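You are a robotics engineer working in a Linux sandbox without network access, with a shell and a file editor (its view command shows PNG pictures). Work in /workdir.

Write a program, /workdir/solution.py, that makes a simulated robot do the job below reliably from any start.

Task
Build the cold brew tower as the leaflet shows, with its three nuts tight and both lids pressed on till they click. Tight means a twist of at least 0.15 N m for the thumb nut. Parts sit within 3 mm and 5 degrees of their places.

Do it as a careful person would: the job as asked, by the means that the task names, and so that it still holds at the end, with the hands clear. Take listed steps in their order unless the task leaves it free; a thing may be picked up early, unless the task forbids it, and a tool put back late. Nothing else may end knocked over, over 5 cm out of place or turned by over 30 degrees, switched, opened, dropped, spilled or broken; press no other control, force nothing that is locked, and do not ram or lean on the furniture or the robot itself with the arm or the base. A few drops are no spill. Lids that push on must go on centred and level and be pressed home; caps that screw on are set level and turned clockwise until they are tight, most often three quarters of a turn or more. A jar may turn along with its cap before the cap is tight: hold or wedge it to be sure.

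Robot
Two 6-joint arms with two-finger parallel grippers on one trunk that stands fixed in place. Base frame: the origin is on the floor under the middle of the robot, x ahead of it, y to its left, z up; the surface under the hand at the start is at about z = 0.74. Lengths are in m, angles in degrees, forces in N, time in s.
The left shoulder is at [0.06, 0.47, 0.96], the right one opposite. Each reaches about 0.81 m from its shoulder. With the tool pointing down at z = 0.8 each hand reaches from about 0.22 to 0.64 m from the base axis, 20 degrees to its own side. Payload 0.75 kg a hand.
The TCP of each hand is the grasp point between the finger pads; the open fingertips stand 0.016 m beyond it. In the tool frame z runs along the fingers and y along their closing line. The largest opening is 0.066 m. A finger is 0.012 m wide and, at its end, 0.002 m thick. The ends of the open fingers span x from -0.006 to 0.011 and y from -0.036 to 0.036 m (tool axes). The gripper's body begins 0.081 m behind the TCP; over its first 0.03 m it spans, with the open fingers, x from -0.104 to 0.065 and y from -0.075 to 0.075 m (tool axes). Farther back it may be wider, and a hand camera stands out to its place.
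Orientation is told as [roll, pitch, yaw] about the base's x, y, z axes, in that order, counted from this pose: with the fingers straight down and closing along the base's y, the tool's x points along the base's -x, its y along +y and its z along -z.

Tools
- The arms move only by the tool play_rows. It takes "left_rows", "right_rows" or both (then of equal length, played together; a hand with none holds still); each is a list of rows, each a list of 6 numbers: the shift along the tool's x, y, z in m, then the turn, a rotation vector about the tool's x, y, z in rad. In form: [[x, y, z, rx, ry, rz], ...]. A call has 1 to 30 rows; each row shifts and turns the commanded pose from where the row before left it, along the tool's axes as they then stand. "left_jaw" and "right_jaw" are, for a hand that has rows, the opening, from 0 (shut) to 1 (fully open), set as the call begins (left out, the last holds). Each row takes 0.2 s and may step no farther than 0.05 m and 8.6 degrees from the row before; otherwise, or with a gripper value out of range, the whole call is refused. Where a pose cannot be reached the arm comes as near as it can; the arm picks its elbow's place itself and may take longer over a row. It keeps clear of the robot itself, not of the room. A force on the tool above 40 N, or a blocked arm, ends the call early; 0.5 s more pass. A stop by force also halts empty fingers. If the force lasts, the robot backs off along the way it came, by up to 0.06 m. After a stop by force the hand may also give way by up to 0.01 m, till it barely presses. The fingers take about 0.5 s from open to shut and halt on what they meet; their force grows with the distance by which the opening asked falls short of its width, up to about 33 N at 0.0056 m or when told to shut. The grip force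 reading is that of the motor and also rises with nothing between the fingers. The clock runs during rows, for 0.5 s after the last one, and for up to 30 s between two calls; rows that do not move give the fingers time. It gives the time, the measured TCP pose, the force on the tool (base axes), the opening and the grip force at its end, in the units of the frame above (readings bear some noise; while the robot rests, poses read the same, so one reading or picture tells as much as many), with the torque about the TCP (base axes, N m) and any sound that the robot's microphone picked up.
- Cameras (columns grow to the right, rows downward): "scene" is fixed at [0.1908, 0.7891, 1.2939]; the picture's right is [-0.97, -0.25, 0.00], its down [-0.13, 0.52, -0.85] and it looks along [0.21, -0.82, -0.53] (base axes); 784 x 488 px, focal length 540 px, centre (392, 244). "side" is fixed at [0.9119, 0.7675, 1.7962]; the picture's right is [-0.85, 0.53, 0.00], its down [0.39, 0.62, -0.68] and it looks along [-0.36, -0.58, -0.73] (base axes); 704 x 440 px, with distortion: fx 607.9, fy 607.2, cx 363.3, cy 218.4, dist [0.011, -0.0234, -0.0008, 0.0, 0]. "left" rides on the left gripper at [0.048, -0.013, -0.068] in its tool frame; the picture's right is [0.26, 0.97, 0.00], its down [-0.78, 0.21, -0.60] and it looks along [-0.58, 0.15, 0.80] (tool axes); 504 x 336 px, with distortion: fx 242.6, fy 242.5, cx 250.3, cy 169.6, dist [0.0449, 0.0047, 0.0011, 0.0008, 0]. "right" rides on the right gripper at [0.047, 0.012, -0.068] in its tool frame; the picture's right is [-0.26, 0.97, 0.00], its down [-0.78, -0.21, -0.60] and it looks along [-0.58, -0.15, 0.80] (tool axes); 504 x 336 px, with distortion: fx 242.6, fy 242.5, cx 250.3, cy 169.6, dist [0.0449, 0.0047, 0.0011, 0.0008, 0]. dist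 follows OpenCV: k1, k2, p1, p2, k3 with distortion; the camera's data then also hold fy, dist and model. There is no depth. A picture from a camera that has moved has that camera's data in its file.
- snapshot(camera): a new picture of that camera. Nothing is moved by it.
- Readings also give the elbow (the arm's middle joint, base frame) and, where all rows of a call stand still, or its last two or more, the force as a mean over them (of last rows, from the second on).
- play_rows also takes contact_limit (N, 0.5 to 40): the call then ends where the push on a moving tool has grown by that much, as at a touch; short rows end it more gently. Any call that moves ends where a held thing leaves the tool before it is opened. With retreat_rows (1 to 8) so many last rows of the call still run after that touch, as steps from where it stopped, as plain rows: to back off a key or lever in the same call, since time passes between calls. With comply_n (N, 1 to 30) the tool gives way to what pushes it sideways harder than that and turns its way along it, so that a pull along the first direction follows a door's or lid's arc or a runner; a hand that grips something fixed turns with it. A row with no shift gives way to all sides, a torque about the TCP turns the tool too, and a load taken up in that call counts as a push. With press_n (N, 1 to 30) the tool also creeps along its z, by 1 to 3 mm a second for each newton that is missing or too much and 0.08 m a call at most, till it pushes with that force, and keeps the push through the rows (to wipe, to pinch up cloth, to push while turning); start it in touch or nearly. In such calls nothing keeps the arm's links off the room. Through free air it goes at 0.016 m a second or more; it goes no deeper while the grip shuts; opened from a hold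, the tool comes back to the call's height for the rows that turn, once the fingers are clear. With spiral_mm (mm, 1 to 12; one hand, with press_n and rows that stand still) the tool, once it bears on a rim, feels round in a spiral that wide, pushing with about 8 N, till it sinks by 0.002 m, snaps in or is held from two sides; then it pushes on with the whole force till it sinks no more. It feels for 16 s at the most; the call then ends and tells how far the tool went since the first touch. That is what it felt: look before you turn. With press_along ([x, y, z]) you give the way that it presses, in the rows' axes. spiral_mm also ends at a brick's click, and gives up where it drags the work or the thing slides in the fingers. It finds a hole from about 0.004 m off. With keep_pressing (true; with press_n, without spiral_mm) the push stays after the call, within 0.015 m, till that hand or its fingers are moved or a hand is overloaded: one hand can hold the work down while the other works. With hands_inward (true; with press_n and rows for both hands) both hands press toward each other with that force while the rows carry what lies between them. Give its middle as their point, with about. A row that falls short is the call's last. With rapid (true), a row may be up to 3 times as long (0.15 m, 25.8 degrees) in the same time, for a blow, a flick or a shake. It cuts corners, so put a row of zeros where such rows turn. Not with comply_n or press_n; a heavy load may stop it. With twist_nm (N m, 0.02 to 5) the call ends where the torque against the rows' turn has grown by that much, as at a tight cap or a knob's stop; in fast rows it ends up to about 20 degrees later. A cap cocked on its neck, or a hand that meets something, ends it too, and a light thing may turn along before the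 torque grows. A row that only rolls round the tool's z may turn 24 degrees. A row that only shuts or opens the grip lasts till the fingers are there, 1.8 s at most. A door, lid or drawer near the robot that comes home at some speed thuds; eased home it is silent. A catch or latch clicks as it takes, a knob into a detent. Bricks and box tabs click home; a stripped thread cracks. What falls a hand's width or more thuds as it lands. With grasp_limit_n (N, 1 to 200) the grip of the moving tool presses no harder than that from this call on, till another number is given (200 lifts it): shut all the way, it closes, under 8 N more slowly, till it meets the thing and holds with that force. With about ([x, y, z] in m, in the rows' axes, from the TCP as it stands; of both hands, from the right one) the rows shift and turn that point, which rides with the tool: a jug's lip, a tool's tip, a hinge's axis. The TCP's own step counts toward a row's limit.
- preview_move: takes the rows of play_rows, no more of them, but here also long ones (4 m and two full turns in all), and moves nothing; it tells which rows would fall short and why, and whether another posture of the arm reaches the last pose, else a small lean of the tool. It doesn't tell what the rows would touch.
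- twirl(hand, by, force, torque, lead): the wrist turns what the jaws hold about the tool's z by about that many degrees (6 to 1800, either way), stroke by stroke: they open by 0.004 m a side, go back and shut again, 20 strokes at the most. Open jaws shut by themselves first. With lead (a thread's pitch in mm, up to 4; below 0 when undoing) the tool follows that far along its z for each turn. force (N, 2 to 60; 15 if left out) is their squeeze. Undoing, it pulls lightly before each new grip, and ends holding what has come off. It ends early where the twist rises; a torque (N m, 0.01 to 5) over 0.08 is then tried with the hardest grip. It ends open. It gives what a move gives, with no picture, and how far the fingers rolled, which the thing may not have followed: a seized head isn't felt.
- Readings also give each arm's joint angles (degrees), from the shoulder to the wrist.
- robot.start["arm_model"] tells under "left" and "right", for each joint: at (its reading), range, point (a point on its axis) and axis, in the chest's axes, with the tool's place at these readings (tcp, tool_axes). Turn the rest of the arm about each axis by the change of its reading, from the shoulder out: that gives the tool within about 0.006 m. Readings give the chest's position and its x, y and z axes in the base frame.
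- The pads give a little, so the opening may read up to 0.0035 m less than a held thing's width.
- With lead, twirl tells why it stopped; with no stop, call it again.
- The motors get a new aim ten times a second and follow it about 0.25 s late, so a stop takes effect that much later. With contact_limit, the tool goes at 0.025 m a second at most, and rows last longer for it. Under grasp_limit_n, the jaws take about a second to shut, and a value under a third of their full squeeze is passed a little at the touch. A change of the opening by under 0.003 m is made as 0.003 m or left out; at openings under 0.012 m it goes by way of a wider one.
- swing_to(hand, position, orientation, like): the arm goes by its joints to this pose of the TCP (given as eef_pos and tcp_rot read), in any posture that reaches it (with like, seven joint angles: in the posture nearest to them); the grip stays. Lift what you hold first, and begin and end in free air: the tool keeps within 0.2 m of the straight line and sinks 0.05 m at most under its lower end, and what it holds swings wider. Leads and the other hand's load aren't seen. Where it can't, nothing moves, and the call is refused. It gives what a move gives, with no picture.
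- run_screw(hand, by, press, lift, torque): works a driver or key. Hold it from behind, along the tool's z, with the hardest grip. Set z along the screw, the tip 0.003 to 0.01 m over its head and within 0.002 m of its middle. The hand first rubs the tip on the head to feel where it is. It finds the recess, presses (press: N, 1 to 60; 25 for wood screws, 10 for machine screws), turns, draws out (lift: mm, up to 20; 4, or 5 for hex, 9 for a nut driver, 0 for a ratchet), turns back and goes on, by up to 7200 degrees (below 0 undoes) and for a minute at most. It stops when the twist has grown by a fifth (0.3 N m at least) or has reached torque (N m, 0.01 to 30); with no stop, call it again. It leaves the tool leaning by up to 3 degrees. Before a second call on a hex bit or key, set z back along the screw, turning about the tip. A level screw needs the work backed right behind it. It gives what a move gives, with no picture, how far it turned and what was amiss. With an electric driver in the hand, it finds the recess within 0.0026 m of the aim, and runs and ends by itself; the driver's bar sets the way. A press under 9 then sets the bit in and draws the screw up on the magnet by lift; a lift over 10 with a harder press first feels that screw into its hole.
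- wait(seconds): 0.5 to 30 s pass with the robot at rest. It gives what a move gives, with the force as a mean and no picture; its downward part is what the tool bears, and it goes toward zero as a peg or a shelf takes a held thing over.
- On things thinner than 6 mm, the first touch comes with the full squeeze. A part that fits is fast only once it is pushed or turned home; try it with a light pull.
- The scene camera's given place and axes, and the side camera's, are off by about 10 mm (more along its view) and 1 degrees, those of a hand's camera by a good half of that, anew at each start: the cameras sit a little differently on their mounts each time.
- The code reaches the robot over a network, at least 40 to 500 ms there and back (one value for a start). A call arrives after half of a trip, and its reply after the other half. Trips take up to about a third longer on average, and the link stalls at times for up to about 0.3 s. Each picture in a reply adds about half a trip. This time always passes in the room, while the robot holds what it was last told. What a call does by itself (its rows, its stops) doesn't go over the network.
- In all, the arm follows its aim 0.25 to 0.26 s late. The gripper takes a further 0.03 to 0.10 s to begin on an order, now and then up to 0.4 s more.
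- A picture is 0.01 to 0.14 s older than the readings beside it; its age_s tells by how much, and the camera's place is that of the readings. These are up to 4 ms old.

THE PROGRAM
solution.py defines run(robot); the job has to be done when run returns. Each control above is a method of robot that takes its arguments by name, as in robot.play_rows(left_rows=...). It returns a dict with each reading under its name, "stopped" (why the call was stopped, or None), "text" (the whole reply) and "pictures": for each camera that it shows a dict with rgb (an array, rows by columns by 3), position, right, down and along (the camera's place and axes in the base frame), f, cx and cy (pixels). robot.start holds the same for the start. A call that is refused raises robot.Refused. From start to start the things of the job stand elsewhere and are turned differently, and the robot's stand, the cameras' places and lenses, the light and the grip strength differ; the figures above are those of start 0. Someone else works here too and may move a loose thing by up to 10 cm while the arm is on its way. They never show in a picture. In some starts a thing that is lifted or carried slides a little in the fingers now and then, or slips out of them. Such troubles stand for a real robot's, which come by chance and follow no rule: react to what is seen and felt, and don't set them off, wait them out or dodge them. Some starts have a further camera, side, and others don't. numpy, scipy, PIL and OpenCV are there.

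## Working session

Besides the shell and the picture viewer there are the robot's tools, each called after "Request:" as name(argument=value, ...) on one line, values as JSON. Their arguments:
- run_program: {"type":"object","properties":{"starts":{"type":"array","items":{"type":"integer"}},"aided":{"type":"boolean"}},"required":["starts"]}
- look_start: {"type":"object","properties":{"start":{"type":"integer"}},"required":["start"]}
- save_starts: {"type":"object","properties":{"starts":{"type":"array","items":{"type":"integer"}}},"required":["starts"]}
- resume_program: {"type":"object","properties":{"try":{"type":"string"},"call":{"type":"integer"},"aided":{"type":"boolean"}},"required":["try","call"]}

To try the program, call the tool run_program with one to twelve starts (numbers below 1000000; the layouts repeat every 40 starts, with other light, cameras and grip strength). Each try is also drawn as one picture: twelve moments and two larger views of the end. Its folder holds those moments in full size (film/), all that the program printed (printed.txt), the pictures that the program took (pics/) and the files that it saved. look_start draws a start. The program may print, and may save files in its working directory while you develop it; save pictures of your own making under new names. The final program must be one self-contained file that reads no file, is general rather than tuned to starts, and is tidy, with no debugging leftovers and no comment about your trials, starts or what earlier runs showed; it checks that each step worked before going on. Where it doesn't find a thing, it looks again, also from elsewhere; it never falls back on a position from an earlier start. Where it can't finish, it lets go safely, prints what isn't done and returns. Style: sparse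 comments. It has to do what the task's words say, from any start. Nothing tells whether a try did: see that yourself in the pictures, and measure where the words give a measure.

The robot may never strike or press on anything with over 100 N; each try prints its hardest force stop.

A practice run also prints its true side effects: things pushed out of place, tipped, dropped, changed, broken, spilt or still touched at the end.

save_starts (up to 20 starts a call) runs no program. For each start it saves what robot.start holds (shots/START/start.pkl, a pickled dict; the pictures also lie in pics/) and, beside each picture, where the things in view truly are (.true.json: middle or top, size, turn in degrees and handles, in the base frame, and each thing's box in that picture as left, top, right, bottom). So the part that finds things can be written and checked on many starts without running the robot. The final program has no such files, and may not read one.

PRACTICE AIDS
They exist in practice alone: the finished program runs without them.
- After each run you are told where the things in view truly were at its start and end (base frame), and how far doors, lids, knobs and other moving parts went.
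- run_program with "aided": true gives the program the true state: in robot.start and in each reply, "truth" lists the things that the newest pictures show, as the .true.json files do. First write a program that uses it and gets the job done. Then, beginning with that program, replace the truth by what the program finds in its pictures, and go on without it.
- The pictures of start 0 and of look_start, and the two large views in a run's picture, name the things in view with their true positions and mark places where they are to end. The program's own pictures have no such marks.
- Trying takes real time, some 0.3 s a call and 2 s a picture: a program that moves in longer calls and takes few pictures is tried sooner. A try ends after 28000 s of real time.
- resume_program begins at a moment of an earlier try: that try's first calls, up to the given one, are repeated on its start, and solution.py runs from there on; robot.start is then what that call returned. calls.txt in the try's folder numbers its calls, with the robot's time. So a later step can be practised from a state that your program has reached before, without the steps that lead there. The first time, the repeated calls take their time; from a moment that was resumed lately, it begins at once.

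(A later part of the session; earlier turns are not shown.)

```bash
cd /workdir; cat src/j_hands.py
```

```text
# ---------------------------------------------------------------- handling parts

STANDING = np.array([2.5 * MM, 2.5 * MM, 1.5 * MM, 0, 0, 3 * DEG])
LEANING = np.array([0, 0, 0, 2 * DEG, 2 * DEG, 0])
BETWEEN_ARMS = np.repeat([2.5 * MM, 0.35 * DEG], 3)
PER_VIEW = np.repeat([1.2 * MM, 0.2 * DEG], 3)
SLIDES = [(0, 1), (0, 2.5), (12 * DEG, 1.5), (-12 * DEG, 1.5), (26 * DEG, 1.5), (-26 * DEG, 1.5), (0, 5)]


def surface(thing):
    return thing.outside[::1 + len(thing.shape.skin) // 30]


def share_of(found, sought):
    return found.sum() / max(sought.sum(), 1)


def at_rest(thing):
    return STANDING + LEANING * (thing.name == "needle" or lean(thing.pose) > DEG)


class Hands(Bench):
    """Looking closely, taking parts up and setting them down."""

    def viewpoints(self, arm, centre, count, slants, distances, gain, shun=()):
        """One or two postures whose views together leave least doubt; gain gives a view's information matrix."""
        space, pool = self.space(arm), []
        for azimuth, slant, distance in itertools.product(range(0, 360, 15), slants, distances):
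            q = joints(arm.hand, sighting(arm, centre, azimuth * DEG, slant * DEG, distance, low=self.rng.uniform(12, 21) * DEG))
            fresh = q is not None and all(np.abs(q - other).max() > 14 * DEG for other in shun)
            if fresh and comfort(q[None]) > 0.3 and space.clearance(q, False) > 0.022:
                pool.append((q, gain(arm.glimpse(q))))
        if not pool:
            return []
        postures, gains = map(np.array, zip(*pool))
        picks = np.array(list(itertools.combinations(range(len(pool)), min(count, len(pool)))))
        doubt = np.trace(np.linalg.inv(gains[picks].sum(1) + np.eye(gains.shape[1])), axis1=1, axis2=2) + 0.03
        effort = np.abs(postures[picks] - arm.q).max(2).mean(1) + np.ptp(postures[picks], axis=1).max(1)

        @functools.cache
        def reachable(index):
            try:
                return bool(space.route(postures[index], PARKED[arm.hand], False))
            except NoWay:
                return False

        order = np.argsort(doubt * (1 + 0.1 * effort) * self.rng.uniform(1, 1.1, len(picks)))
        say('viewpoints', len(pool), 'doubt', round(doubt[order[0]], 3), 'best', round(doubt.min(), 3)) if gains.shape[1] > 3 else 0  #D
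        return next((list(postures[pick]) for pick in picks[order] if all(map(reachable, pick))), [])

    def views_from(self, arm, postures):
        views = []
        for q in sorted(postures, key=lambda q: np.abs(q - arm.q).max()):
            with contextlib.suppress(NoWay):
                if np.abs(q - arm.q).max() > 1.5 * DEG:
                    self.travel(arm, q)
                else:
                    arm.wait(0.8)
                views.append(arm.look())
        return views

    def watch(self, arm, thing, count, slants):
        """Views that tell where a thing is."""
        probes, others = surface(thing), set(self.known()) - {thing}

        def gain(view):
            ray = probes.mean(0) - view.eye
            return in_sight(view, probes, others).mean() ** 2 * (np.eye(3) - np.outer(unit(ray), unit(ray))) / (ray @ ray)

        arm.open_wide()
        distances = 0.11 + thing.shape.height / 2 + thing.shape.radius + np.array([0.02, 0.06, 0.12, 0.2])
        return self.views_from(arm, self.viewpoints(arm, probes.mean(0), count, slants, distances, gain))

    def nearest_arm(self, place):
        return min(self.arms, key=lambda arm: norm(place - SHOULDER[arm.hand]))

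    def in_tower(self, place):
        return norm(place[:2] - self.built[0].place[:2]) < 0.09

    def inspect(self, thing):
        """Close views of a loose part, which is searched for if it has moved."""
        for enough in (0.7, 0.62, 0.55):
            if thing.astray:
                self.search(thing)
            arm = self.nearest_arm(thing.place)
            self.park(arm.partner)
            steep = thing.fallen or not (thing.shape.glass or self.in_tower(thing.place))
            if not self.in_tower(thing.place):
                self.unseen = [(*thing.place[:2], 0, 0.1, 0, thing.top - 0.015)]
            views = self.watch(arm, thing, 2, (25, 40, 55) if steep else (45, 60, 70))
            self.unseen, was = [], thing.seat
            score = likeness(thing, views, self.things, at_rest(thing))
            say('inspect', thing.name, round(score, 2), (thing.place - was[:3, 3]) * 1000, thing.place * 1000); keep('inspect', views, [thing], self)  #D
            if score > enough:
                return views
            thing.seat, thing.astray = was, True
        raise Trouble(f"the {thing.name} can't be made out")

    def rise_over(self, place):
        """How far a part has to be lifted from a place to be clear of what is round it."""
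        if not self.in_tower(place):
            return 0.07
        return max(part.top for part in self.built) + 0.014 - place[2]

    def slide_for(self, thing, target):
        """How far a part may be left to slide down the rods by itself."""
        return 0.036 * (thing.name == "shelf" and self.rise_over(target[:3, 3]) > 0.1)

    def plan(self, arm, thing, target):
        """The grip with which an arm best takes a part and brings it to a target: mark, grip and way down to the part."""
        best, shelf = (0.0, None, None), thing.name == "shelf"
        bottom = thing.outside[:, 2].min()
        floor = bottom - 0.01 * (bottom > self.built[0].place[2] + 0.011)
        pad = PAD + 3 * MM * UP * (thing.fallen and not thing.shape.glass)
        for grip in grips_for(thing):
            here = self.space(arm, [thing], width=self.opening(thing, grip), other=False)
            there = self.space(arm, [thing], width=min(grip.opening, grip.width + 7 * MM), other=False)
            for tilt, spin in itertools.product(grip.tilts, range(0, 120, 5 if shelf else 120)):
                seat = seat_in(arm, grip, tilt, pad) @ frame(turn(2, spin * DEG))
                put = best_way(there, target, seat, self.rise_over(target[:3, 3]), shelf, self.slide_for(thing, target))
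                worth = put.mark * grip.worth
                if worth > best[0]:
                    take = best_way(here, thing.pose, seat, self.rise_over(thing.place), shelf)
                    mark = min(worth, 0.8 * take.mark + 0.2 * worth, 1.25 * take.mark)
                    if mark > best[0] and lowest(arm, take.tool, grip.opening) > floor:
                        best = mark, grip, take
        return best

    def opening(self, thing, grip):
        return min(grip.opening, grip.width + 9 * MM) if self.in_tower(thing.place) else grip.opening

    def reach_for(self, arm, thing, seat, views):
        """Puts the open fingers round a part, after a last look from just above it; tells whether they got down."""
        rise = thing.top - carry(thing.pose @ inverse(seat), PAD)[2] + 0.02
        arm.line(shifted(thing.pose @ inverse(seat), rise * UP))
        view, was = arm.look(), thing.seat
        share, count = fit(thing, [view], self.things, at_rest(thing))
        score = likeness(thing, [view, *views], self.things, 0.5 * at_rest(thing))
        say('last look', round(share, 2), count, round(score, 2), (thing.place - was[:3, 3]) * 1000); keep('last', [view], [thing], self)  #D
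        if share < (0.2 if thing.shape.glass else 0.35) or score < 0.5:
            thing.seat = was
            raise Trouble(f"the {thing.name} has moved")
        goal = thing.pose @ inverse(seat)
        arm.settle(shifted(goal, (rise - 0.009) * UP), 0.7 * MM, 4, PAD)
        arm.line(goal, 0.04)
        for _ in range(3):
            miss = carry(arm.pose, PAD) - carry(goal, PAD)
            say('reach', miss * 1000, arm.force)  #D
            blocked = miss[2] > 1.8 * MM and arm.force[2] > 7
            if blocked or norm(miss * [1, 1, 0.7]) < 1.2 * MM:
                break
            arm.settle(goal, 0.0, 1)
        return not blocked

    def take(self, arm, thing, grip, way, views):
        """Grips a part and lifts it."""
        seat, opening, lift = inverse(way.tool) @ thing.pose, self.opening(thing, grip), self.rise_over(thing.place)
        self.park(arm.partner)
        arm.jaws(opening)
        self.travel(arm, way.path[0])
        caught = self.reach_for(arm, thing, seat, views) or self.reach_for(arm, thing, seat, [])
        if caught:
            arm.jaws(0, grip.force)
            say('grip', round(arm.width * 1000, 1), (carry(arm.pose, PAD) - carry(thing.pose @ inverse(seat), PAD)) * 1000)  #D
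            caught = max(grip.width - 4.5 * MM, 0.7 * MM) < arm.width < grip.width + 2.5 * MM
        if not caught:
            arm.snags.append(arm.pose)
            arm.jaws(opening)
            raise Trouble(f"the {thing.name} wasn't caught")
        if thing.name == "shelf" and thing.home is None:
            thing.home = thing.place
        thing.seat = inverse(arm.pose) @ thing.pose
        thing.seat[1, 3] = (thing.seat[1, 3] + seat[1, 3]) / 2
        thing.holder, arm.load, arm.grip = arm, thing, grip
        arm.line(shifted(arm.pose, lift * UP), 0.06)
        self.regard(arm, arm.look())

    def regard(self, arm, own, others=()):
        """Measures how a part sits in the hand and moves the other arm's views onto it; gives the plays used, if it succeeds."""
        load, views, fits = arm.load, [own, *others], []
        undo, usual = remember([load, *others]), 0.5 if load.shape.glass else 0.85
        pitch_shows = bool(others) or load.shape.radius > 0.01
        was = load.seat  #D
        for pitch, scale in (slide for slide in SLIDES if pitch_shows or not slide[0]):
            load.seat = frame(turn(1, pitch), PAD) @ shifted(load.seat, -PAD)
            plays = [Play(load, scale * in_hand(load) * [1, 1, 1, 1, pitch_shows, 1]), Play(load, BETWEEN_ARMS, others)]
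            seek(plays[:1], [load], [own], self.things)
            if others:
                seek([Play(load, in_hand(load) * [0, 0, 0, 0.7, 1.6, 0.7]), plays[1]], [load], others, self.things)
                seek(plays[:1], [load], [own], self.things, [0.3 / scale])
            for view in others:
                plays.append(Play(load, PER_VIEW, [view]))
                seek(plays[-1:], [load], [view], self.things, [0.8])
            found, sought = refine(plays, [load], views, self.things)
            marks = (found[0] / usual + 5) / (sought[0] + 5)
            cost = 0.004 * sum(norm(play.used) ** 2 for play in plays) + 0.02 * scale + 0.15 * abs(pitch)
            fits.append((marks.mean() - cost, marks.min(), plays, remember([load, *others])))
            undo()
            if marks.min() > 0.85:
                break
        _, worst, plays, redo = max(fits, key=lambda entry: entry[0])
        if worst > 0.55:
            redo()
        d = inverse(was) @ load.seat; say('in hand', len(fits), np.array([f[0] for f in fits]), round(worst, 2), sought[0], 'pad', (carry(inverse(d), carry(inverse(was), PAD)) - carry(inverse(was), PAD)) * -1000, 'foot', d[:3, 3] * 1000, np.degrees(to_rotvec(load.seat[:3, :3] @ was[:3, :3].T)), round(arm.width * 1000, 1), 'arms', plays[1].used[:3] * 2.5); others or keep('hand', views, [load], self)  #D
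        return plays if worst > 0.55 else []

    def way_in(self, arm, target, tool=None):
        """The way down that brings the load to a target: the best one, or the one near a pose of the tool."""
        load, rise, slide = arm.load, self.rise_over(target[:3, 3]), self.slide_for(arm.load, target)
        space = self.space(arm, width=min(arm.grip.opening, arm.width + 7 * MM), load=False, other=False)
        if tool is None:
            return best_way(space, target, load.seat, rise, load.name == "shelf", slide)
        return way_down(space, aligned(tool, load, target), rise, slide)

    def let_go(self, arm, back=()):
        """Opens the fingers a little and draws them straight up and off the part."""
        load, pose = arm.load, arm.load.pose
        arm.unload(pose)
        arm.jaws(min(arm.grip.opening, arm.width + 9 * MM))
        if len(back):
            arm.follow(back)
        arm.line(shifted(arm.pose, 0.012 * UP), 0.04)
        clear = max(load.top, load.place[2] + self.rise_over(load.place) - 0.014) + 0.028
        arm.line(shifted(arm.pose, max(clear - arm.pose[2, 3], 0.01) * UP))
        arm.ahead = []

    def places_for(self, thing, radius):
        """Free places where a part may be set down, some way apart, the nearest first."""
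        spots, places = self.free_spots(radius + 0.02, [thing]), []
        if thing.home is not None and self.room_at(thing.home[None], [thing])[0] > radius:
            places.append(thing.home)
        for spot in spots[np.argsort(norm(spots - thing.place))]:
            if all(norm(spot - place) > 0.03 for place in places):
                places.append(spot)
        return places[:16]

    def rests_for(self, thing):
        """The poses in which a part may be stood on the table, and those in which it may be laid on it."""
        shape, upright = thing.shape, turn(2, bearing(thing.pose[:, 0]))
        return ([frame(upright, place) for place in self.places_for(thing, shape.radius) if thing.name != "needle"],
                [shifted(lying(thing.name, bearing(SHOULDER[self.nearest_arm(place).hand] - place)), place)
                 for place in self.places_for(thing, max(shape.radius, shape.height / 2)) if thing.name in FALLEN])

    def set_down(self, arm, wished=()):
        load = arm.load
        turns = range(0, 120, 10 if load.name == "shelf" else 120)
        for least, rest in (pair for rests in (wished, *self.rests_for(load)) for pair in itertools.product((0.6, 0.2), rests)):
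            way = max((self.way_in(arm, rest @ frame(turn(2, angle * DEG))) for angle in turns), key=lambda way: way.mark)
            if way.mark > least:
                target = way.tool @ load.seat
                self.travel(arm, way.path[0])
                arm.ahead = way.path
                others = self.watch(arm.partner, load, 1, (60, 75))
                self.regard(arm, arm.look(), others)
                arm.line(shifted(aligned(way.tool, load, target), 0.008 * UP))
                arm.line(shifted(aligned(way.tool, load, target), -1.5 * MM * UP), 0.025)
                self.let_go(arm)
                load.seat = frame(target[:3, :3], [*load.place[:2], target[2, 3]])
                say('set down', load.name, load.place * 1000, round(np.degrees(lean(target))))  #D
                return
        raise Trouble(f"no place to set the {load.name} down")

    def best_plan(self, thing, target):
        return max(((*self.plan(arm, thing, target), arm) for arm in self.arms), key=lambda plan: plan[0])

    def relay(self, thing, target, views):
        """Moves a part to a pose from which it can be brought to its target."""
        was, options = thing.seat, []
        for rests in self.rests_for(thing):
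            for rest in rests[:6 if thing.fallen else None]:
                if sum(option[0] > 0.4 for option in options) > 1:
                    break
                thing.seat = rest
                onward, thing.seat = self.best_plan(thing, target)[0], was
                if onward > 0.25:
                    mark, *plan = self.best_plan(thing, rest)
                    options.append((min(mark, onward), rest, plan))
        mark, rest, plan = max(options, key=lambda option: option[0], default=(0, None, None))
        say('relay', thing.name, mark, mark and (rest[:3, 3], lean(rest) / DEG))  #D
        if mark < 0.15:
            raise Trouble(f"no grip for the {thing.name}")
        grip, way, arm = plan
        self.take(arm, thing, grip, way, views)
        self.set_down(arm, [rest])

    def loose(self, name):
        return [thing for thing in self.things if thing.name == name and thing not in self.built]

    def fetch(self, name, target):
        """Takes a loose part up so that it can be brought to a target; gives the arm that holds it."""
        for thing in self.loose(name):
            if thing.holder:
                return thing.holder
        for _ in range(3):
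            if not self.loose(name):
                self.take_stock(target[:3, 3], 2.0, 18)
            loose = self.loose(name)
            for thing in sorted(loose, key=lambda thing: norm(thing.place - target[:3, 3]) - thing.astray):
                views = self.inspect(thing)
                mark, grip, way, arm = self.best_plan(thing, target)
                say('plan', name, arm.hand, round(mark, 2), grip and (round(grip.aside, 4), round(np.degrees(lean(way.tool @ frame(DOWN)))), round(grip.height, 4), np.degrees(way.path[-1]).round()))  #D
                if mark > 0.25:
                    self.take(arm, thing, grip, way, views)
                    return arm
            if loose:
                self.relay(thing, target, views)
        raise Trouble(f"no {name} can be had")

    def back_out(self, arm):
        """Leaves a place that was entered from the side."""
        if arm.way_out is not None:
            goal, arm.way_out = arm.pose @ frame(None, arm.way_out), None
            arm.line(goal, 0.05)

    def get_clear(self, arm):
        """Draws an arm up out of a tight place, as far as it must or can."""
        pose, path, space = arm.pose, [arm.q], Space(arm, [], self.leaflet)
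        low, room = arm.load.place if arm.load else pose[:3, 3] - 0.016 * UP, min(space.clearance(arm.q), 0.012)
        for height in np.arange(0.005, self.rise_over(low) if self.in_tower(low) else 0.86 - pose[2, 3], 0.005):
            q = joints(arm.hand, shifted(pose, height * UP), path[-1])
            if q is None or leeway(q) < min(leeway(path[0]), 0) - DEG or space.clearance(q) < room - 2 * MM:
                break
            path.append(q)
        if len(path) > 1:
            arm.follow(path[1:], 0.05)
```

```bash
cd /workdir; sed -n 1,310p src/k_tower.py
```

```text
# ---------------------------------------------------------------- the tower

Step = collections.namedtuple("Step", "name mate place entry")


def step(name, mate, height, entry, where=(0, 0, 0)):
    """A part's foot ends at a height in its mate's frame; they first meet when it is higher by entry. Both in mm."""
    return Step(name, mate, where + height * MM * UP, entry * MM)


LEAFLET = [step("coaster", "base", 16.3, 4), step("beaker", "coaster", 9.3, 3.7), step("brown lid", "beaker", 52, 8),
           *(step("sleeve", "base", 20, 215, post) for post in POSTS), step("shelf", "base", 115, 120),
           step("cup", "shelf", -12.3, 20.3), step("filter", "cup", 23, 41),
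           *(step("sleeve", "base", 123, 112, post) for post in POSTS), step("shelf", "base", 218, 17),
           *(step("nut", "base", 231.5, 3.5, post) for post in POSTS),
           step("tank", "shelf", -8, 16), step("pale lid", "tank", 64, 8), step("needle", "pale lid", -58.3, 74.5)]
IN_TOWER = np.array([2 * MM, 2 * MM, 2 * MM, 2 * DEG, 2 * DEG, DEG])
AS_BUILT = np.array([2 * MM, 2 * MM, MM, 0.15 * DEG, 0.15 * DEG, 1.5 * DEG])
LOOSELY = np.array([MM, MM, 0.5 * MM, 0, 0, 0])
FINGERTIP = np.array([8.5, 0, 16]) * MM
ROD_TIP = turned([(0, 3, 190, 235)], [(2.3, 235)])
NUT_TRAVEL, OVER_NUT, PITCH, TIGHT = 5.5 * MM, 26 * MM, MM, 0.22
POST_GRIPS = grips(0, 70, 18, 34, 15, range(55, 86, 10)) + grips(0, 190, 18, 34, 15, (70, 80, 90), 0.7)


def touching(arm, tilt, tip):
    """The pose in the tool of a level face that the fingertips touch."""
    return seat_in(arm, Grip(), tilt, tip)


class Builder(Hands):
    """The leaflet's steps."""

    def mate(self, step):
        return [part for part in self.built if part.name == step.mate][-1]

    def target(self, step):
        return self.mate(step).pose @ frame(None, step.place)

    def whole(self):
        base = self.built[0]
        solid = [part.shape.at(carry(inverse(base.seat), part.place)) for part in self.built[1:] if not part.shape.glass]
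        return Thing("tower", base.seat, sum(solid, base.shape), self.built)

    def entrance(self, step):
        """A stand-in for what a part meets as it goes in."""
        mate = self.mate(step)
        if step.mate != "base" or step.name == "coaster":
            return Thing(mate.name, mate.seat, covers=[mate])
        tips = [ROD_TIP.at(post) for post in POSTS if step.name == "shelf" or norm((post - step.place)[:2]) < MM]
        return Thing("rods", mate.seat, sum(tips[1:], tips[0]), [mate])

    def refit_tower(self, views, scale=1):
        """Moves all that is built onto the first arm's views, and each view onto it; tells whether they show it."""
        for view in views:
            view.locate()
        whole, things = self.whole(), self.known()
        others = [view for view in views if view.arm is not views[0].arm]
        undo = remember([*self.built, *views])
        was = whole.seat  #D
        tower = Play(whole, AS_BUILT * [scale, scale, 1, 1, 1, scale], [whole, *self.built])
        plays = [tower, Play(whole, BETWEEN_ARMS, others), *(Play(whole, PER_VIEW, [view]) for view in views)]
        for play, own in zip(plays, ([view for view in views if view not in others], others, *([view] for view in views))):
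            seek([play], [whole], own, things)
        found, sought = refine(plays, [whole], views, things)
        say('tower', round(share_of(found, sought), 2), (found / np.maximum(sought, 1))[0], sought[0], (whole.place - was[:3, 3]) * 1000, np.degrees(to_rotvec(whole.seat[:3, :3] @ was[:3, :3].T)), round(np.degrees(lean(whole.seat)), 2), 'arms', plays[1].used[:3] * 2.5); keep('tower', views, [whole], self)  #D
        if found.sum() < 0.45 * sought.sum():
            undo()
        return found.sum() > 0.45 * sought.sum() - 15

    def confirm_tower(self, views):
        if not (self.refit_tower(views) or self.refit_tower(views, 3)):
            raise Trouble("the tower isn't where it was")

    def find_tower(self):
        base = self.built[0]
        if len(self.built) == 1:
            return self.inspect(base)
        views = []
        for arm in self.arms:
            self.park(arm.partner)
            views += self.watch(arm, base, 1, (45, 60))
        if not any([self.refit_tower(views, scale) for scale in (6, 2, 1)]):
            raise Trouble("the tower isn't where it was")

    def way_to_post(self, arm, grip, poses, post):
        """The mark and the tool's poses of the best way to hold a post while the base goes through some poses."""
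        base, start, spaces, options = self.built[0], self.built[0].seat, [], []
        for base.seat in (poses[0], poses[-1]):
            spaces.append(self.space(arm, width=grip.opening, other=len(poses) == 1))
        base.seat = start
        for tilt, swing in itertools.product(grip.tilts, range(-80, 81, 10)):
            places = carry(poses, post[None])[:, 0]
            tools = frame(turn(2, bearing(places[0] - SHOULDER[arm.hand]) + swing * DEG), places) @ inverse(seat_in(arm, grip, tilt))
            before = tools[0] @ frame(None, -0.04 * UP)
            path = trace(arm.hand, [before, *tools])
            if path is not None:
                ends = (way_down(space, tool, 0.0).mark for space, tool in zip([spaces[0], *spaces], [before, *tools[[0, -1]]]))
                options.append((min(comfort(path), *ends) - abs(swing) / 400, tools))
        return max(options, key=lambda option: option[0], default=(0, None))

    def hold_post(self, arm, grip, tool):
        base = self.built[0]
        tool = inverse(base.seat) @ tool
        arm.jaws(grip.opening)
        self.travel(arm, joints(arm.hand, base.seat @ tool @ frame(None, -0.04 * UP)))
        self.confirm_tower([arm.look()])
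        arm.way_out = -0.05 * UP
        arm.line(base.seat @ tool, 0.05)
        arm.settle(base.seat @ tool, 1.2 * MM, 2)
        arm.jaws(0, grip.force)
        say('post', arm.hand, arm.width * 1000)  #D
        if abs(arm.width - grip.width) > 4 * MM:
            raise Trouble("the post wasn't caught")

    def leave_post(self, arm, grip):
        arm.jaws(grip.opening)
        self.back_out(arm)

    def stand(self):
        """Slides the base to where both arms reach over it, with a rod towards each shoulder."""
        base, lead = self.built[0], np.array([8 * MM, 8 * MM, 9 * DEG])
        for attempt in range(6):
            self.inspect(base)
            spots = [spot for spot in self.free_spots(0.088, self.built)
                     if self.room_at(np.linspace(base.place, spot, 12)[2:], self.built).min() > 0.08] + [base.place]
            spot = min(spots, key=lambda spot: np.abs(spot[:2] - [0.335, -0.02]).sum())
            yaw = wrap(bearing(base.seat[:, 0]), 120 * DEG)
            base.seat = frame(turn(2, yaw), base.place)
            miss = np.r_[(spot - base.place)[:2], -yaw]
            say('stand', base.place * 1000, round(np.degrees(yaw), 1), 'to', spot * 1000)  #D
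            if (np.abs(miss) < [0.011, 0.011, 8 * DEG] * np.array(max(1, attempt / 2))).all():
                return
            *beyond, angle = np.clip(miss, -lead, lead) * min(attempt, 0.8)
            self.slide(frame(turn(2, angle), [*spot[:2] + beyond, base.place[2]]))
        raise Trouble("the base doesn't go where it is wanted")

    def slide(self, target):
        """Draws the base along by a rod in each hand, or with one hand if the other can't reach."""
        base, grip = self.built[0], grips(0, 58, 6, 26, 200, range(45, 76, 10))[0]
        poses = np.concatenate([[base.seat], blend(base.seat, target, 24)])
        plans = {arm: self.way_to_post(arm, grip, poses, post) for arm, post in zip(self.arms, POSTS[1:])}
        say('slide', [round(p[0], 2) for p in plans.values()])  #D
        plans = {arm: tools for arm, (mark, tools) in plans.items() if mark > 0.25}
        if not plans:
            raise Trouble("the base is out of reach")
        self.park(next(iter(plans)).partner)
        for arm, tools in plans.items():
            self.hold_post(arm, grip, base.seat @ inverse(poses[0]) @ tools[0])
        next(iter(plans)).send(*(arm.orders(trace(arm.hand, tools[1:], arm.q)) for arm, tools in plans.items()))
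        base.seat = target
        for arm in plans:
            self.leave_post(arm, grip)

    def vantage(self, arm, step, shun):
        """Two postures from which the other arm best sees how this arm's load lies against the tower."""
        load, things = arm.load, self.known()
        near = abs(self.astray_by(load, step)[1] - step.entry) < 0.025
        parts, size = (load, self.entrance(step) if near else self.whole()), 5 + (load.name == "shelf")

        def gain(view):
            plays = [Play(load, np.repeat([3 * MM, 3 * DEG], 3)), Play(load, BETWEEN_ARMS, [view])]
            slopes = np.vstack([edge_points(part, view, things)[3] @ np.hstack([play.effect(part, view) for play in plays])
                                for part in parts])
            both = 0.2 * slopes.T @ slopes + np.diag(np.repeat([0, 1], 6))
            return (both[:6, :6] - both[:6, 6:] @ np.linalg.solve(both[6:, 6:], both[6:, :6]))[:size, :size]

        arm.partner.open_wide()
        return self.viewpoints(arm.partner, load.place - 0.03 * UP * (not near), 2, (50, 65, 78, 90),
                               (0.15, 0.19, 0.24, 0.3), gain, shun)

    def gauge(self, arm, step, postures=()):
        """Measures the load against the tower, from other postures if need be; gives those that served."""
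        shun = []
        for _ in range(3):
            postures = postures or self.vantage(arm, step, shun)
            others = self.views_from(arm.partner, postures)
            if self.relate(arm, step, arm.look(), others):
                return postures
            shun, postures = shun + postures, []
        raise Trouble(f"the {arm.load.name} and the tower can't be made out")

    def relate(self, arm, step, own, others):
        """Puts the tower where this arm's load would meet it, by views of both; tells whether they show them."""
        load, views, things = arm.load, [own, *others], self.known()
        plays = self.regard(arm, own, others)
        whole, entrance, undo = self.whole(), self.entrance(step), remember(self.built)
        was, foot = whole.seat, load.seat  #D
        tower, local = Play(whole, AS_BUILT * [1.3, 1.3, 2, 1, 1, 1], [whole, entrance, *self.built]), Play(entrance, LOOSELY)
        seek([tower], [whole], others or views, things)
        for play in plays[2:]:
            seek([play], [load, whole], play.members, things, [0.6])
        seek([local], [entrance], views, things, [0.7])
        found, sought = refine([*plays, tower, local], [load, entrance, whole], views, things, [1, 1, 0.3])
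        say('gauge', *(f'{f.sum():.0f}/{s.sum():.0f}' for f, s in zip(found, sought)), (found[2] / np.maximum(sought[2], 1)), 'tower', (whole.place - was[:3, 3]) * 1000, np.degrees(to_rotvec(whole.seat[:3, :3] @ was[:3, :3].T)), 'local', local.used[:3], 'foot', (inverse(foot) @ load.seat)[:3, 3] * 1000); keep('gauge', views, [load, self.mate(step)], self)  #D
        if not plays or share_of(found[2], sought[2]) < 0.4:
            undo()
            return False
        miss = entrance.place - self.mate(step).place
        for part in self.built:
            part.seat = shifted(part.seat, miss)
        return True

    def astray_by(self, part, step):
        """How far a part is beside and above its place, and how much it leans."""
        off = inverse(self.target(step)) @ part.pose
        return norm(off[:2, 3]), off[2, 3], lean(off)

    def snapped(self):
        return any("snap" in arm.heard for arm in self.arms)

    def bring(self, arm, step):
        """Holds the load just over where it enters its mate."""
        load = arm.load
        for _ in range(3):
            way = self.way_in(arm, self.target(step))
            say('bring', round(way.mark, 2), None if way.path is None else np.degrees(way.path[[0, -1]]).round().tolist())  #D
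            if way.mark < 0.08:
                break
            self.travel(arm, way.path[0])
            arm.ahead, planned = way.path, way.mark
            if self.astray_by(load, step)[1] > step.entry + 0.035:
                self.gauge(arm, step)
            else:
                self.regard(arm, arm.look())
            way = self.way_in(arm, self.target(step), way.tool)
            if way.mark > max(0.05, min(0.5 * planned, 0.25)):
                arm.line(shifted(way.tool, max(self.astray_by(load, step)[1], step.entry + 0.012) * UP))
                arm.line(shifted(way.tool, (step.entry + 0.012) * UP))
                return
        raise Awkward(f"no way to bring the {load.name} in")

    def insert(self, arm, step):
        """Feels the held part into its mate; whenever it stands on the rim, it is measured afresh and aimed a little aside."""
        load, watcher, postures = arm.load, arm.partner, []
        shallow, deep = np.maximum(step.entry - np.array([0.007, 0.012]), -1.5 * MM)
        inside = max(step.entry - 4.5 * MM, step.entry / 2)
        self.bring(arm, step)
        for attempt in range(16):
            postures = self.gauge(arm, step, postures if attempt % 3 else [])
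            holes = carry(load.seat, POSTS * (load.name == "shelf"))
            way = self.way_in(arm, self.target(step), arm.pose)
            say('off', (load.place - self.target(step)[:3, 3]) * 1000, round(np.degrees(apart(arm.pose, way.tool)[1]), 1), round(way.mark, 2))  #D
            if way.mark < 0.02 or apart(arm.pose, way.tool)[1] > 8 * DEG:
                self.get_clear(arm)
                self.bring(arm, step)
                postures = []
                continue
            target, stray = self.target(step), np.clip(0.25 * (attempt - 2), 0, 1.2)
            aside = frame(turn(2, 0.6 * stray * np.sin(1.9 * attempt) * DEG), stray * MM * heading(2.4 * attempt))
            tool = target @ aside @ inverse(target) @ way.tool
            if apart(arm.pose, tool)[1] > 2 * DEG:
                arm.line(shifted(tool, (step.entry + 0.008) * UP), 0.04)
            arm.settle(shifted(tool, (step.entry + 0.004) * UP), 0.5 * MM, 6, holes)
            was = load.place - self.target(step)[:3, 3]  #D
            arm.line(shifted(tool, shallow * UP), 0.025)
            if deep < shallow and self.astray_by(load, step)[1] < inside + 1.2 * MM:
                arm.line(shifted(tool, deep * UP), 0.025)
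            say('probed', was * 1000, (load.place - self.target(step)[:3, 3] - step.entry * UP) * 1000, arm.force)  #D
            if self.astray_by(load, step)[1] < inside + 2 * MM:
                self.gauge(arm, step, sorted(postures, key=lambda q: np.abs(q - watcher.q).max()))
            beside, above, slant = self.astray_by(load, step)
            say('in?', np.array([beside * 1000, (above - step.entry) * 1000, np.degrees(slant)]))  #D
            highest = above + min(load.shape.radius, 0.055) * max(slant - DEG, 0)
            if beside < 4 * MM and highest < inside + 0.85 * MM * (attempt > 0 and beside < 2.3 * MM) or self.snapped():
                return
            arm.line(shifted(tool, (step.entry + 0.01) * UP), 0.04)
        raise Awkward(f"the {step.name} doesn't go in")

    def lower(self, arm, step):
        """Lowers the load in stages, and eases it where it sticks."""
        load = arm.load
        for _ in range(4):
            _, goal, _, short = self.way_in(arm, self.target(step), arm.pose)
            say('short', short) if short else 0  #D
            for height in spaced(max(self.astray_by(load, step)[1], short - MM), short - 1.5 * MM, 0.04)[1:]:
                arm.line(shifted(goal, height * UP), 0.04)
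                say('lower', round(height * 1000), (load.place - self.target(step)[:3, 3] - height * UP) * 1000, arm.force)  #D
                if self.astray_by(load, step)[1] > height + 7 * MM:
                    break
            if self.astray_by(load, step)[1] < 6 * MM + self.slide_for(load, self.target(step)) or self.snapped():
                return
            arm.line(shifted(arm.pose, 3 * MM * UP), 0.025)
            self.gauge(arm, step)
        raise Trouble(f"the {step.name} sticks on its way down")

    def hangs(self, part, step, views):
        """Looks for a part all along its way in; tells whether it is there."""
        guesses = []
        for height in spaced(0.006, step.entry + 0.006, 0.009):
            part.seat = shifted(self.target(step), height * UP)
            guesses.append((likeness(part, views, self.things, IN_TOWER * [1, 1, 2, 1.5, 1.5, 1]), part.seat))
        score, seat = max(guesses, key=lambda guess: guess[0])
        part.seat = seat if score > 0.7 else self.target(step)
        say('hangs', round(score, 2), (seat[:3, 3] - self.target(step)[:3, 3]) * 1000, np.degrees(lean(seat)))  #D
        return score > 0.7

    def sits(self, arm, part, step, play=3 * MM):
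        """Looks whether a part that was let go is in its place."""
        slants, views = (20, 40, 55) if part.name == "filter" else (45, 60, 75), []
        part.seat, part.astray = self.target(step), False
        for watcher, count in ((arm.partner, 1), (arm, 1), (arm, 2)):
            views += self.watch(watcher, part, count, slants)
            if watcher is arm:
                self.confirm_tower(views)
                part.seat = self.target(step)
                score = likeness(part, views, self.things, IN_TOWER)
                beside, above, slant = self.astray_by(part, step)
```

```bash
cd /workdir; sed -n 311,620p src/k_tower.py
```

```text
                off = inverse(self.target(step)) @ part.pose; say('CHECK', part.name, round(score, 2), off[:3, 3] * 1000, np.degrees(off[:2, 2])); keep('check', views, [part, self.mate(step)], self)  #D
                if score > 0.55 and beside < (3.3 if step.name == "coaster" else 4.5) * MM and above < play and slant < 3 * DEG:
                    shift = (part.place - self.target(step)[:3, 3]) * [1, 1, 0]
                    part.seat = shifted(self.target(step), shift * min(1, 1.5 * MM / (beside + 1e-9)))
                    return True
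        if self.snapped():
            part.seat = self.target(step)
            return True
        part.astray = score < 0.55 and not self.hangs(part, step, views)
        return False

    def placed(self, step):
        """The part of a step, if it already sits in its place."""
        for part in self.loose(step.name):
            if not part.holder and self.astray_by(part, step)[0] < 0.012 and self.sits(self.nearest_arm(part.place), part, step):
                return part

    def add(self, step):
        part = self.placed(step)
        if not part:
            arm = self.fetch(step.name, self.target(step))
            part = arm.load
            self.insert(arm, step)
            self.lower(arm, step)
            self.let_go(arm, self.start_thread(arm, part) if step.name == "nut" else ())
            if not self.sits(arm, part, step):
                raise Trouble(f"the {part.name} isn't in its place")
        self.built.append(part)

    def pushes(self, step):
        """The ways to push the coaster home between two rods: mark, arm, direction from the base, first and last pose."""
        base = self.built[0]
        for arm, tilt, gap in itertools.product(self.arms, np.radians([45, 52]), np.radians([60, 180, 300])):
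            seat = touching(arm, tilt, np.array([-2, 0, 16]) * MM) @ frame(None, [0.025, 0, -0.014])
            end = frame(turn(2, gap + np.pi), step.place) @ inverse(seat)
            start, space = shifted(end, 0.063 * heading(gap)), self.space(arm, self.loose("coaster"), width=0.016, other=False)
            mark = min(way_down(space, base.pose @ end, 0).mark, way_down(space, base.pose @ start, 0.07).mark)
            yield mark, arm, heading(gap), start, end

    def push(self, arm, start, end):
        base = self.built[0]
        self.park(arm.partner)
        arm.jaws(0.016)
        self.travel(arm, joints(arm.hand, shifted(base.pose @ start, 0.05 * UP)))
        self.confirm_tower([arm.look()])
        arm.line(base.pose @ start)
        arm.settle(base.pose @ start, 0.8 * MM, 3)
        arm.way_out = (inverse(end) @ start)[:3, 3]
        arm.line(base.pose @ end, 0.025)
        self.back_out(arm)
        arm.line(shifted(arm.pose, 0.05 * UP))

    def lay_coaster(self, step):
        """The open hand doesn't pass between the rods, so the coaster is set on the plate and pushed into its recess."""
        if not any(part.holder or self.in_tower(part.place) for part in self.loose("coaster")):
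            self.stand()
        for part in self.loose("coaster"):
            if part.astray:
                self.search(part)
        coaster = next((part for part in self.loose("coaster") if not part.holder and self.in_tower(part.place)), None)
        if not coaster:
            side = max(self.pushes(step), key=lambda push: push[0] + 0.3 * (push[1] is self.right))[2]
            beside = Step("coaster", "base", 0.048 * side + 0.022 * UP, 0)
            arm = self.fetch("coaster", self.target(beside))
            coaster = arm.load
            self.bring(arm, beside)
            self.gauge(arm, beside)
            tool = aligned(arm.pose, coaster, self.target(beside))
            arm.settle(shifted(tool, 0.005 * UP), MM, 3, PAD)
            arm.line(tool, 0.025)
            self.let_go(arm)
        off = carry(inverse(self.target(step)), coaster.place)
        _, arm, _, start, end = max(self.pushes(step), key=lambda push: (
            round(push[2] @ off, 6), push[0] + 0.3 * (push[1] is self.right and push[0] > 0.25)))
        self.push(arm, start, end)
        if not self.sits(arm, coaster, step):
            raise Trouble("the coaster isn't in its place")
        self.built.append(coaster)

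    def press(self, step):
        """Presses a lid home with the fingertips, harder and harder till it snaps."""
        lid, ways = self.built[-1], []
        top = frame(None, lid.shape.height * UP)
        for arm, tilt in itertools.product(self.arms, np.radians([0, 9, 11, 13, 20, 30, 45, 60])):
            space = self.space(arm, [lid], width=0.022, other=False)
            way = best_way(space, lid.pose @ top, touching(arm, tilt, FINGERTIP), self.rise_over((lid.pose @ top)[:3, 3]))
            ways.append((min(way.mark, 0.5) + 0.5 * np.cos(tilt) + 0.05 * way.mark, way, arm))
        _, way, arm = max(ways, key=lambda entry: entry[0])
        say('press', arm.hand, round(way.mark, 2), round(np.degrees(lean(way.tool @ frame(DOWN)))))  #D
        if way.mark < 0.05:
            raise Trouble(f"no way to press the {lid.name}")
        tool = inverse(lid.pose) @ way.tool
        self.park(arm.partner)
        arm.jaws(0.022)
        self.travel(arm, way.path[0])
        self.confirm_tower([arm.look()])
        tool = lid.pose @ tool
        arm.line(shifted(tool, (arm.pose[2, 3] - tool[2, 3]) * UP))
        arm.line(shifted(tool, 0.008 * UP))
        arm.settle(shifted(tool, 0.005 * UP), 0.8 * MM, 4)
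        for force in range(3, 37, 3):
            arm.bear(shifted(tool, -MM * UP), FINGERTIP + arm.fingers, force)
            say('force', force, (carry(arm.pose, FINGERTIP) - carry(tool, FINGERTIP)) * 1000, arm.force, arm.heard)  #D
            if self.snapped() or norm(arm.force) > 34:
                break
        arm.line(shifted(tool, 0.01 * UP), 0.03)
        self.get_clear(arm)

    def close(self, step):
        self.add(step)
        try:
            if not self.snapped():
                self.press(step)
        finally:
            lid = self.built.pop()
        if not self.snapped():
            raise Trouble(f"the {lid.name} doesn't snap on")
        self.built.append(lid)

    def swing_round(self, arm, tool, axis, way, space, most):
        """The joints' path as far as the tool can go round an upright axis, one way or the other."""
        path, back = [joints(arm.hand, tool, arm.q if arm.load else None)], shifted(tool, -axis)
        while path[0] is not None and 5 * len(path) <= most:
            q = joints(arm.hand, shifted(frame(turn(2, way * 5 * DEG * len(path))) @ back, axis), path[-1])
            if q is None or comfort(q[None]) < 0.4 or len(path) % 3 == 0 and space.clearance(q) < 0.008:
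                break
            path.append(q)
        return path

    def start_thread(self, arm, nut):
        """Turns a nut that was just set on; gives the way back."""
        space = self.space(arm, self.built, load=False)
        tool = shifted(aligned(arm.pose, nut, frame(None, nut.place)), -1.5 * MM * UP)
        path = self.swing_round(arm, tool, nut.place, -1, space, 45)
        say('start thread', 5 * len(path) - 5)  #D
        arm.follow(path, 0.12)
        return path[::-1]

    def stroke_for(self, arm, nut):
        """The worth of an arm's best stroke on a nut, and its tool's poses, as seen from the nut."""
        options, space = [(0, None)], self.space(arm, self.built, width=0.04, other=False)
        for tilt in np.radians([0, 4, 8, 12, 16, 22, 30, 40]):
            tool = frame(turn(2, bearing(nut.place - SHOULDER[arm.hand]))) @ inverse(seat_in(arm, GRIPS["nut"][0], tilt))
            back, on = (5 * len(self.swing_round(arm, shifted(tool, nut.place), nut.place, way, space, 105)) - 10 for way in (1, -1))
            angles = np.radians(np.arange(back, -on - 1, -5))
            stroke = frame(turn(2, angles), np.outer(angles - back * DEG, UP) * PITCH / (2 * np.pi)) @ tool
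            if min(back, on) >= 0 and len(stroke) >= 8 and way_down(space, shifted(stroke[len(stroke) // 2], nut.place), OVER_NUT).mark > 0.15:
                options.append(((back + on) / (1 + 2 * tilt), stroke))
        return max(options, key=lambda option: option[0])

    def plan_screwing(self, nut):
        """The arm that turns a nut and its stroke, and the grip and pose with which the other holds another post."""
        base, plans = self.built[0], []
        posts = [post for post in POSTS if norm((carry(base.seat, post) - nut.place)[:2]) > 0.02]
        for arm in self.arms:
            worth, stroke = self.stroke_for(arm, nut)
            arm.ahead = trace(arm.hand, shifted(stroke[::3], nut.place)) if worth else []
            for grip, post in itertools.product(POST_GRIPS, posts) if worth else ():
                mark, tools = self.way_to_post(arm.partner, grip, base.seat[None], post)
                if mark > 0.12:
                    plans.append((worth * min(0.3 + mark, 1) * grip.worth, arm, stroke, grip, tools[0]))
                    say('  hold', arm.hand, round(worth), 5 * len(stroke), round(grip.height, 2), round(mark, 2)) if not REC else 0  #D
            arm.ahead = []
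        if not plans:
            raise Trouble("no way to turn the nut and hold the tower")
        return max(plans, key=lambda plan: plan[0])[1:]

    def twist(self, arm, nut, stroke, speed=0.18, **limit):
        """One stroke with the hardest grip; gives 1 if the nut's resistance ended it, and 0.5 if the fingers slid."""
        arm.settle(shifted(stroke[0], nut.place), 1.2 * MM, 1, PAD)
        arm.jaws(0)
        if abs(arm.width - GRIPS["nut"][0].width) > 4 * MM:
            raise Trouble("the nut wasn't caught")
        try:
            arm.follow(trace(arm.hand, shifted(stroke, nut.place - 0.5 * MM * UP), arm.q), speed, rest=0, **limit)
            resisted = 0.5 * (-arm.torque @ arm.pose[:3, 2] > TIGHT)
        except Halted as halt:
            resisted = 1 if "torque" in str(halt) else 0.5 * ("left the tool" in str(halt))
            if "force" in str(halt) and not resisted:
                raise
        say('turn', round(np.degrees(apart(arm.pose, stroke[0])[1])), 'of', 5 * len(stroke) - 5, resisted, 'h', round((nut.place[2] - self.built[0].place[2]) * 1000, 1), 'tz', round(-arm.torque @ arm.pose[:3, 2], 3), round(arm.width * 1000, 1), arm.force, arm.heard)  #D
        arm.jaws(0.04)
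        return resisted

    def keep_track(self, nut, view, slack):
        """Measures a nut on its rod; the tower is taken to have moved only as far as the slack doesn't explain."""
        was = nut.seat
        if fit(nut, [view], self.things, np.repeat([2 * MM, 0], 3))[0] < 0.4:
            nut.seat = was
            raise Trouble("the nut can't be made out")
        aside = (nut.place - was[:3, 3]) * [1, 1, 0]
        say('nut seen', aside * 1000)  #D
        nut.seat = shifted(nut.seat, -aside)
        for part in self.built:
            part.seat = shifted(part.seat, aside * max(0, 1 - slack / (norm(aside) + 1e-9)))

    def screw(self, step):
        """Turns a nut down in strokes, while the other hand holds a post, till it resists stroke after stroke."""
        nut, stops = self.built[-1], 0
        for arm in self.arms:
            self.park(arm)
        arm, stroke, grip, hold = self.plan_screwing(nut)
        helper, middle = arm.partner, len(stroke) // 2

        def swing_to(index):
            here = np.argmin([apart(arm.pose, pose)[1] for pose in stroke])
            arm.follow(trace(arm.hand, shifted(stroke[spaced(here, index, 1).round().astype(int)], nut.place), arm.q))

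        say('screw', arm.hand, round(np.degrees(lean(stroke[0] @ frame(DOWN)))), 5 * len(stroke), 'hold', grip.height)  #D
        self.hold_post(helper, grip, hold)
        arm.jaws(0.04)
        self.travel(arm, joints(arm.hand, shifted(stroke[middle], nut.place + OVER_NUT * UP)))
        self.keep_track(nut, arm.look(), 0.0)
        arm.line(shifted(stroke[middle], nut.place), 0.04)
        for _ in range(4 + 9 * 72 // len(stroke)):
            swing_to(0)
            self.keep_track(nut, arm.look(), 2 * MM)
            resisted = self.twist(arm, nut, stroke, twist_nm=TIGHT)
            stops = resisted and stops + resisted
            if stops >= 2:
                break
        swing_to(middle)
        if stops >= 2:
            # A stop lets the wrist spring back, so the last twist is a slow one without.
            self.keep_track(nut, arm.look(), 2 * MM)
            self.twist(arm, nut, stroke[middle:middle + 4], 0.04)
        self.get_clear(arm)
        self.leave_post(helper, grip)
        self.find_tower()
        if not self.sits(arm, nut, step._replace(place=step.place - NUT_TRAVEL * UP), 2 * MM) or stops < 2:
            raise Trouble("the nut doesn't get tight")

    def recover(self, keep=False):
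        """Frees the hands, and empties them unless they may keep what they hold."""
        self.unseen = []
        for arm in self.arms:
            arm.ahead, arm.bias = [], np.zeros(6)
            if not arm.load and arm.width < 0.03:
                arm.jaws(arm.width + 0.016)
        empty = [arm for arm in self.arms if not arm.load]
        for arm in 2 * empty:
            self.back_out(arm)
            if self.space(arm).clearance(arm.q) < 0.012:
                self.get_clear(arm)
            with contextlib.suppress(Trouble):
                self.park(arm)
        for arm in self.arms:
            if arm.load:
                self.get_clear(arm)
        for arm in empty:
            self.park(arm)
        for arm in self.arms:
            if arm.load and not keep:
                self.set_down(arm)

    def persist(self, action, *arguments):
        """Does something, and after a mishap sets things right and does it again."""
        trouble = None
        for attempt in range(8):
            try:
                if attempt:
                    self.recover(attempt % 3 and not isinstance(trouble, Awkward))
                    if self.built:
                        self.find_tower()
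                return action(*arguments)
            except Exception as error:
                say('TROUBLE', repr(error) if isinstance(error, Trouble) else _tb.format_exc())  #D
                trouble = error
        raise Trouble(trouble)

    def carry_out(self, step):
        for arm in self.arms:
            arm.heard = ""
        self.persist({"coaster": self.lay_coaster, "brown lid": self.close, "pale lid": self.close}.get(step.name, self.add), step)
        if step.name == "nut":
            self.persist(self.screw, step)

    def finish(self):
        for _ in range(3):
            try:
                self.recover()
                for arm in self.arms:
                    self.park(arm)
                return
            except Exception as error:
                print(f"While clearing the hands: {error}")


def run(robot):
    builder, steps = Builder(robot), list(LEAFLET)
    try:
        builder.wake()
        builder.persist(builder.calibrate)
        builder.persist(builder.prepare)
        while steps:
            checkpoint(builder, str(len(LEAFLET) - len(steps))); say('=====', steps[0].name)  #D
            builder.carry_out(steps[0])
            steps.pop(0)
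        print("The tower is built.")
    except Exception as error:
        print(f"Stopped: {error}. Not done: {', '.join(step.name for step in steps)}.")
    builder.finish()
```

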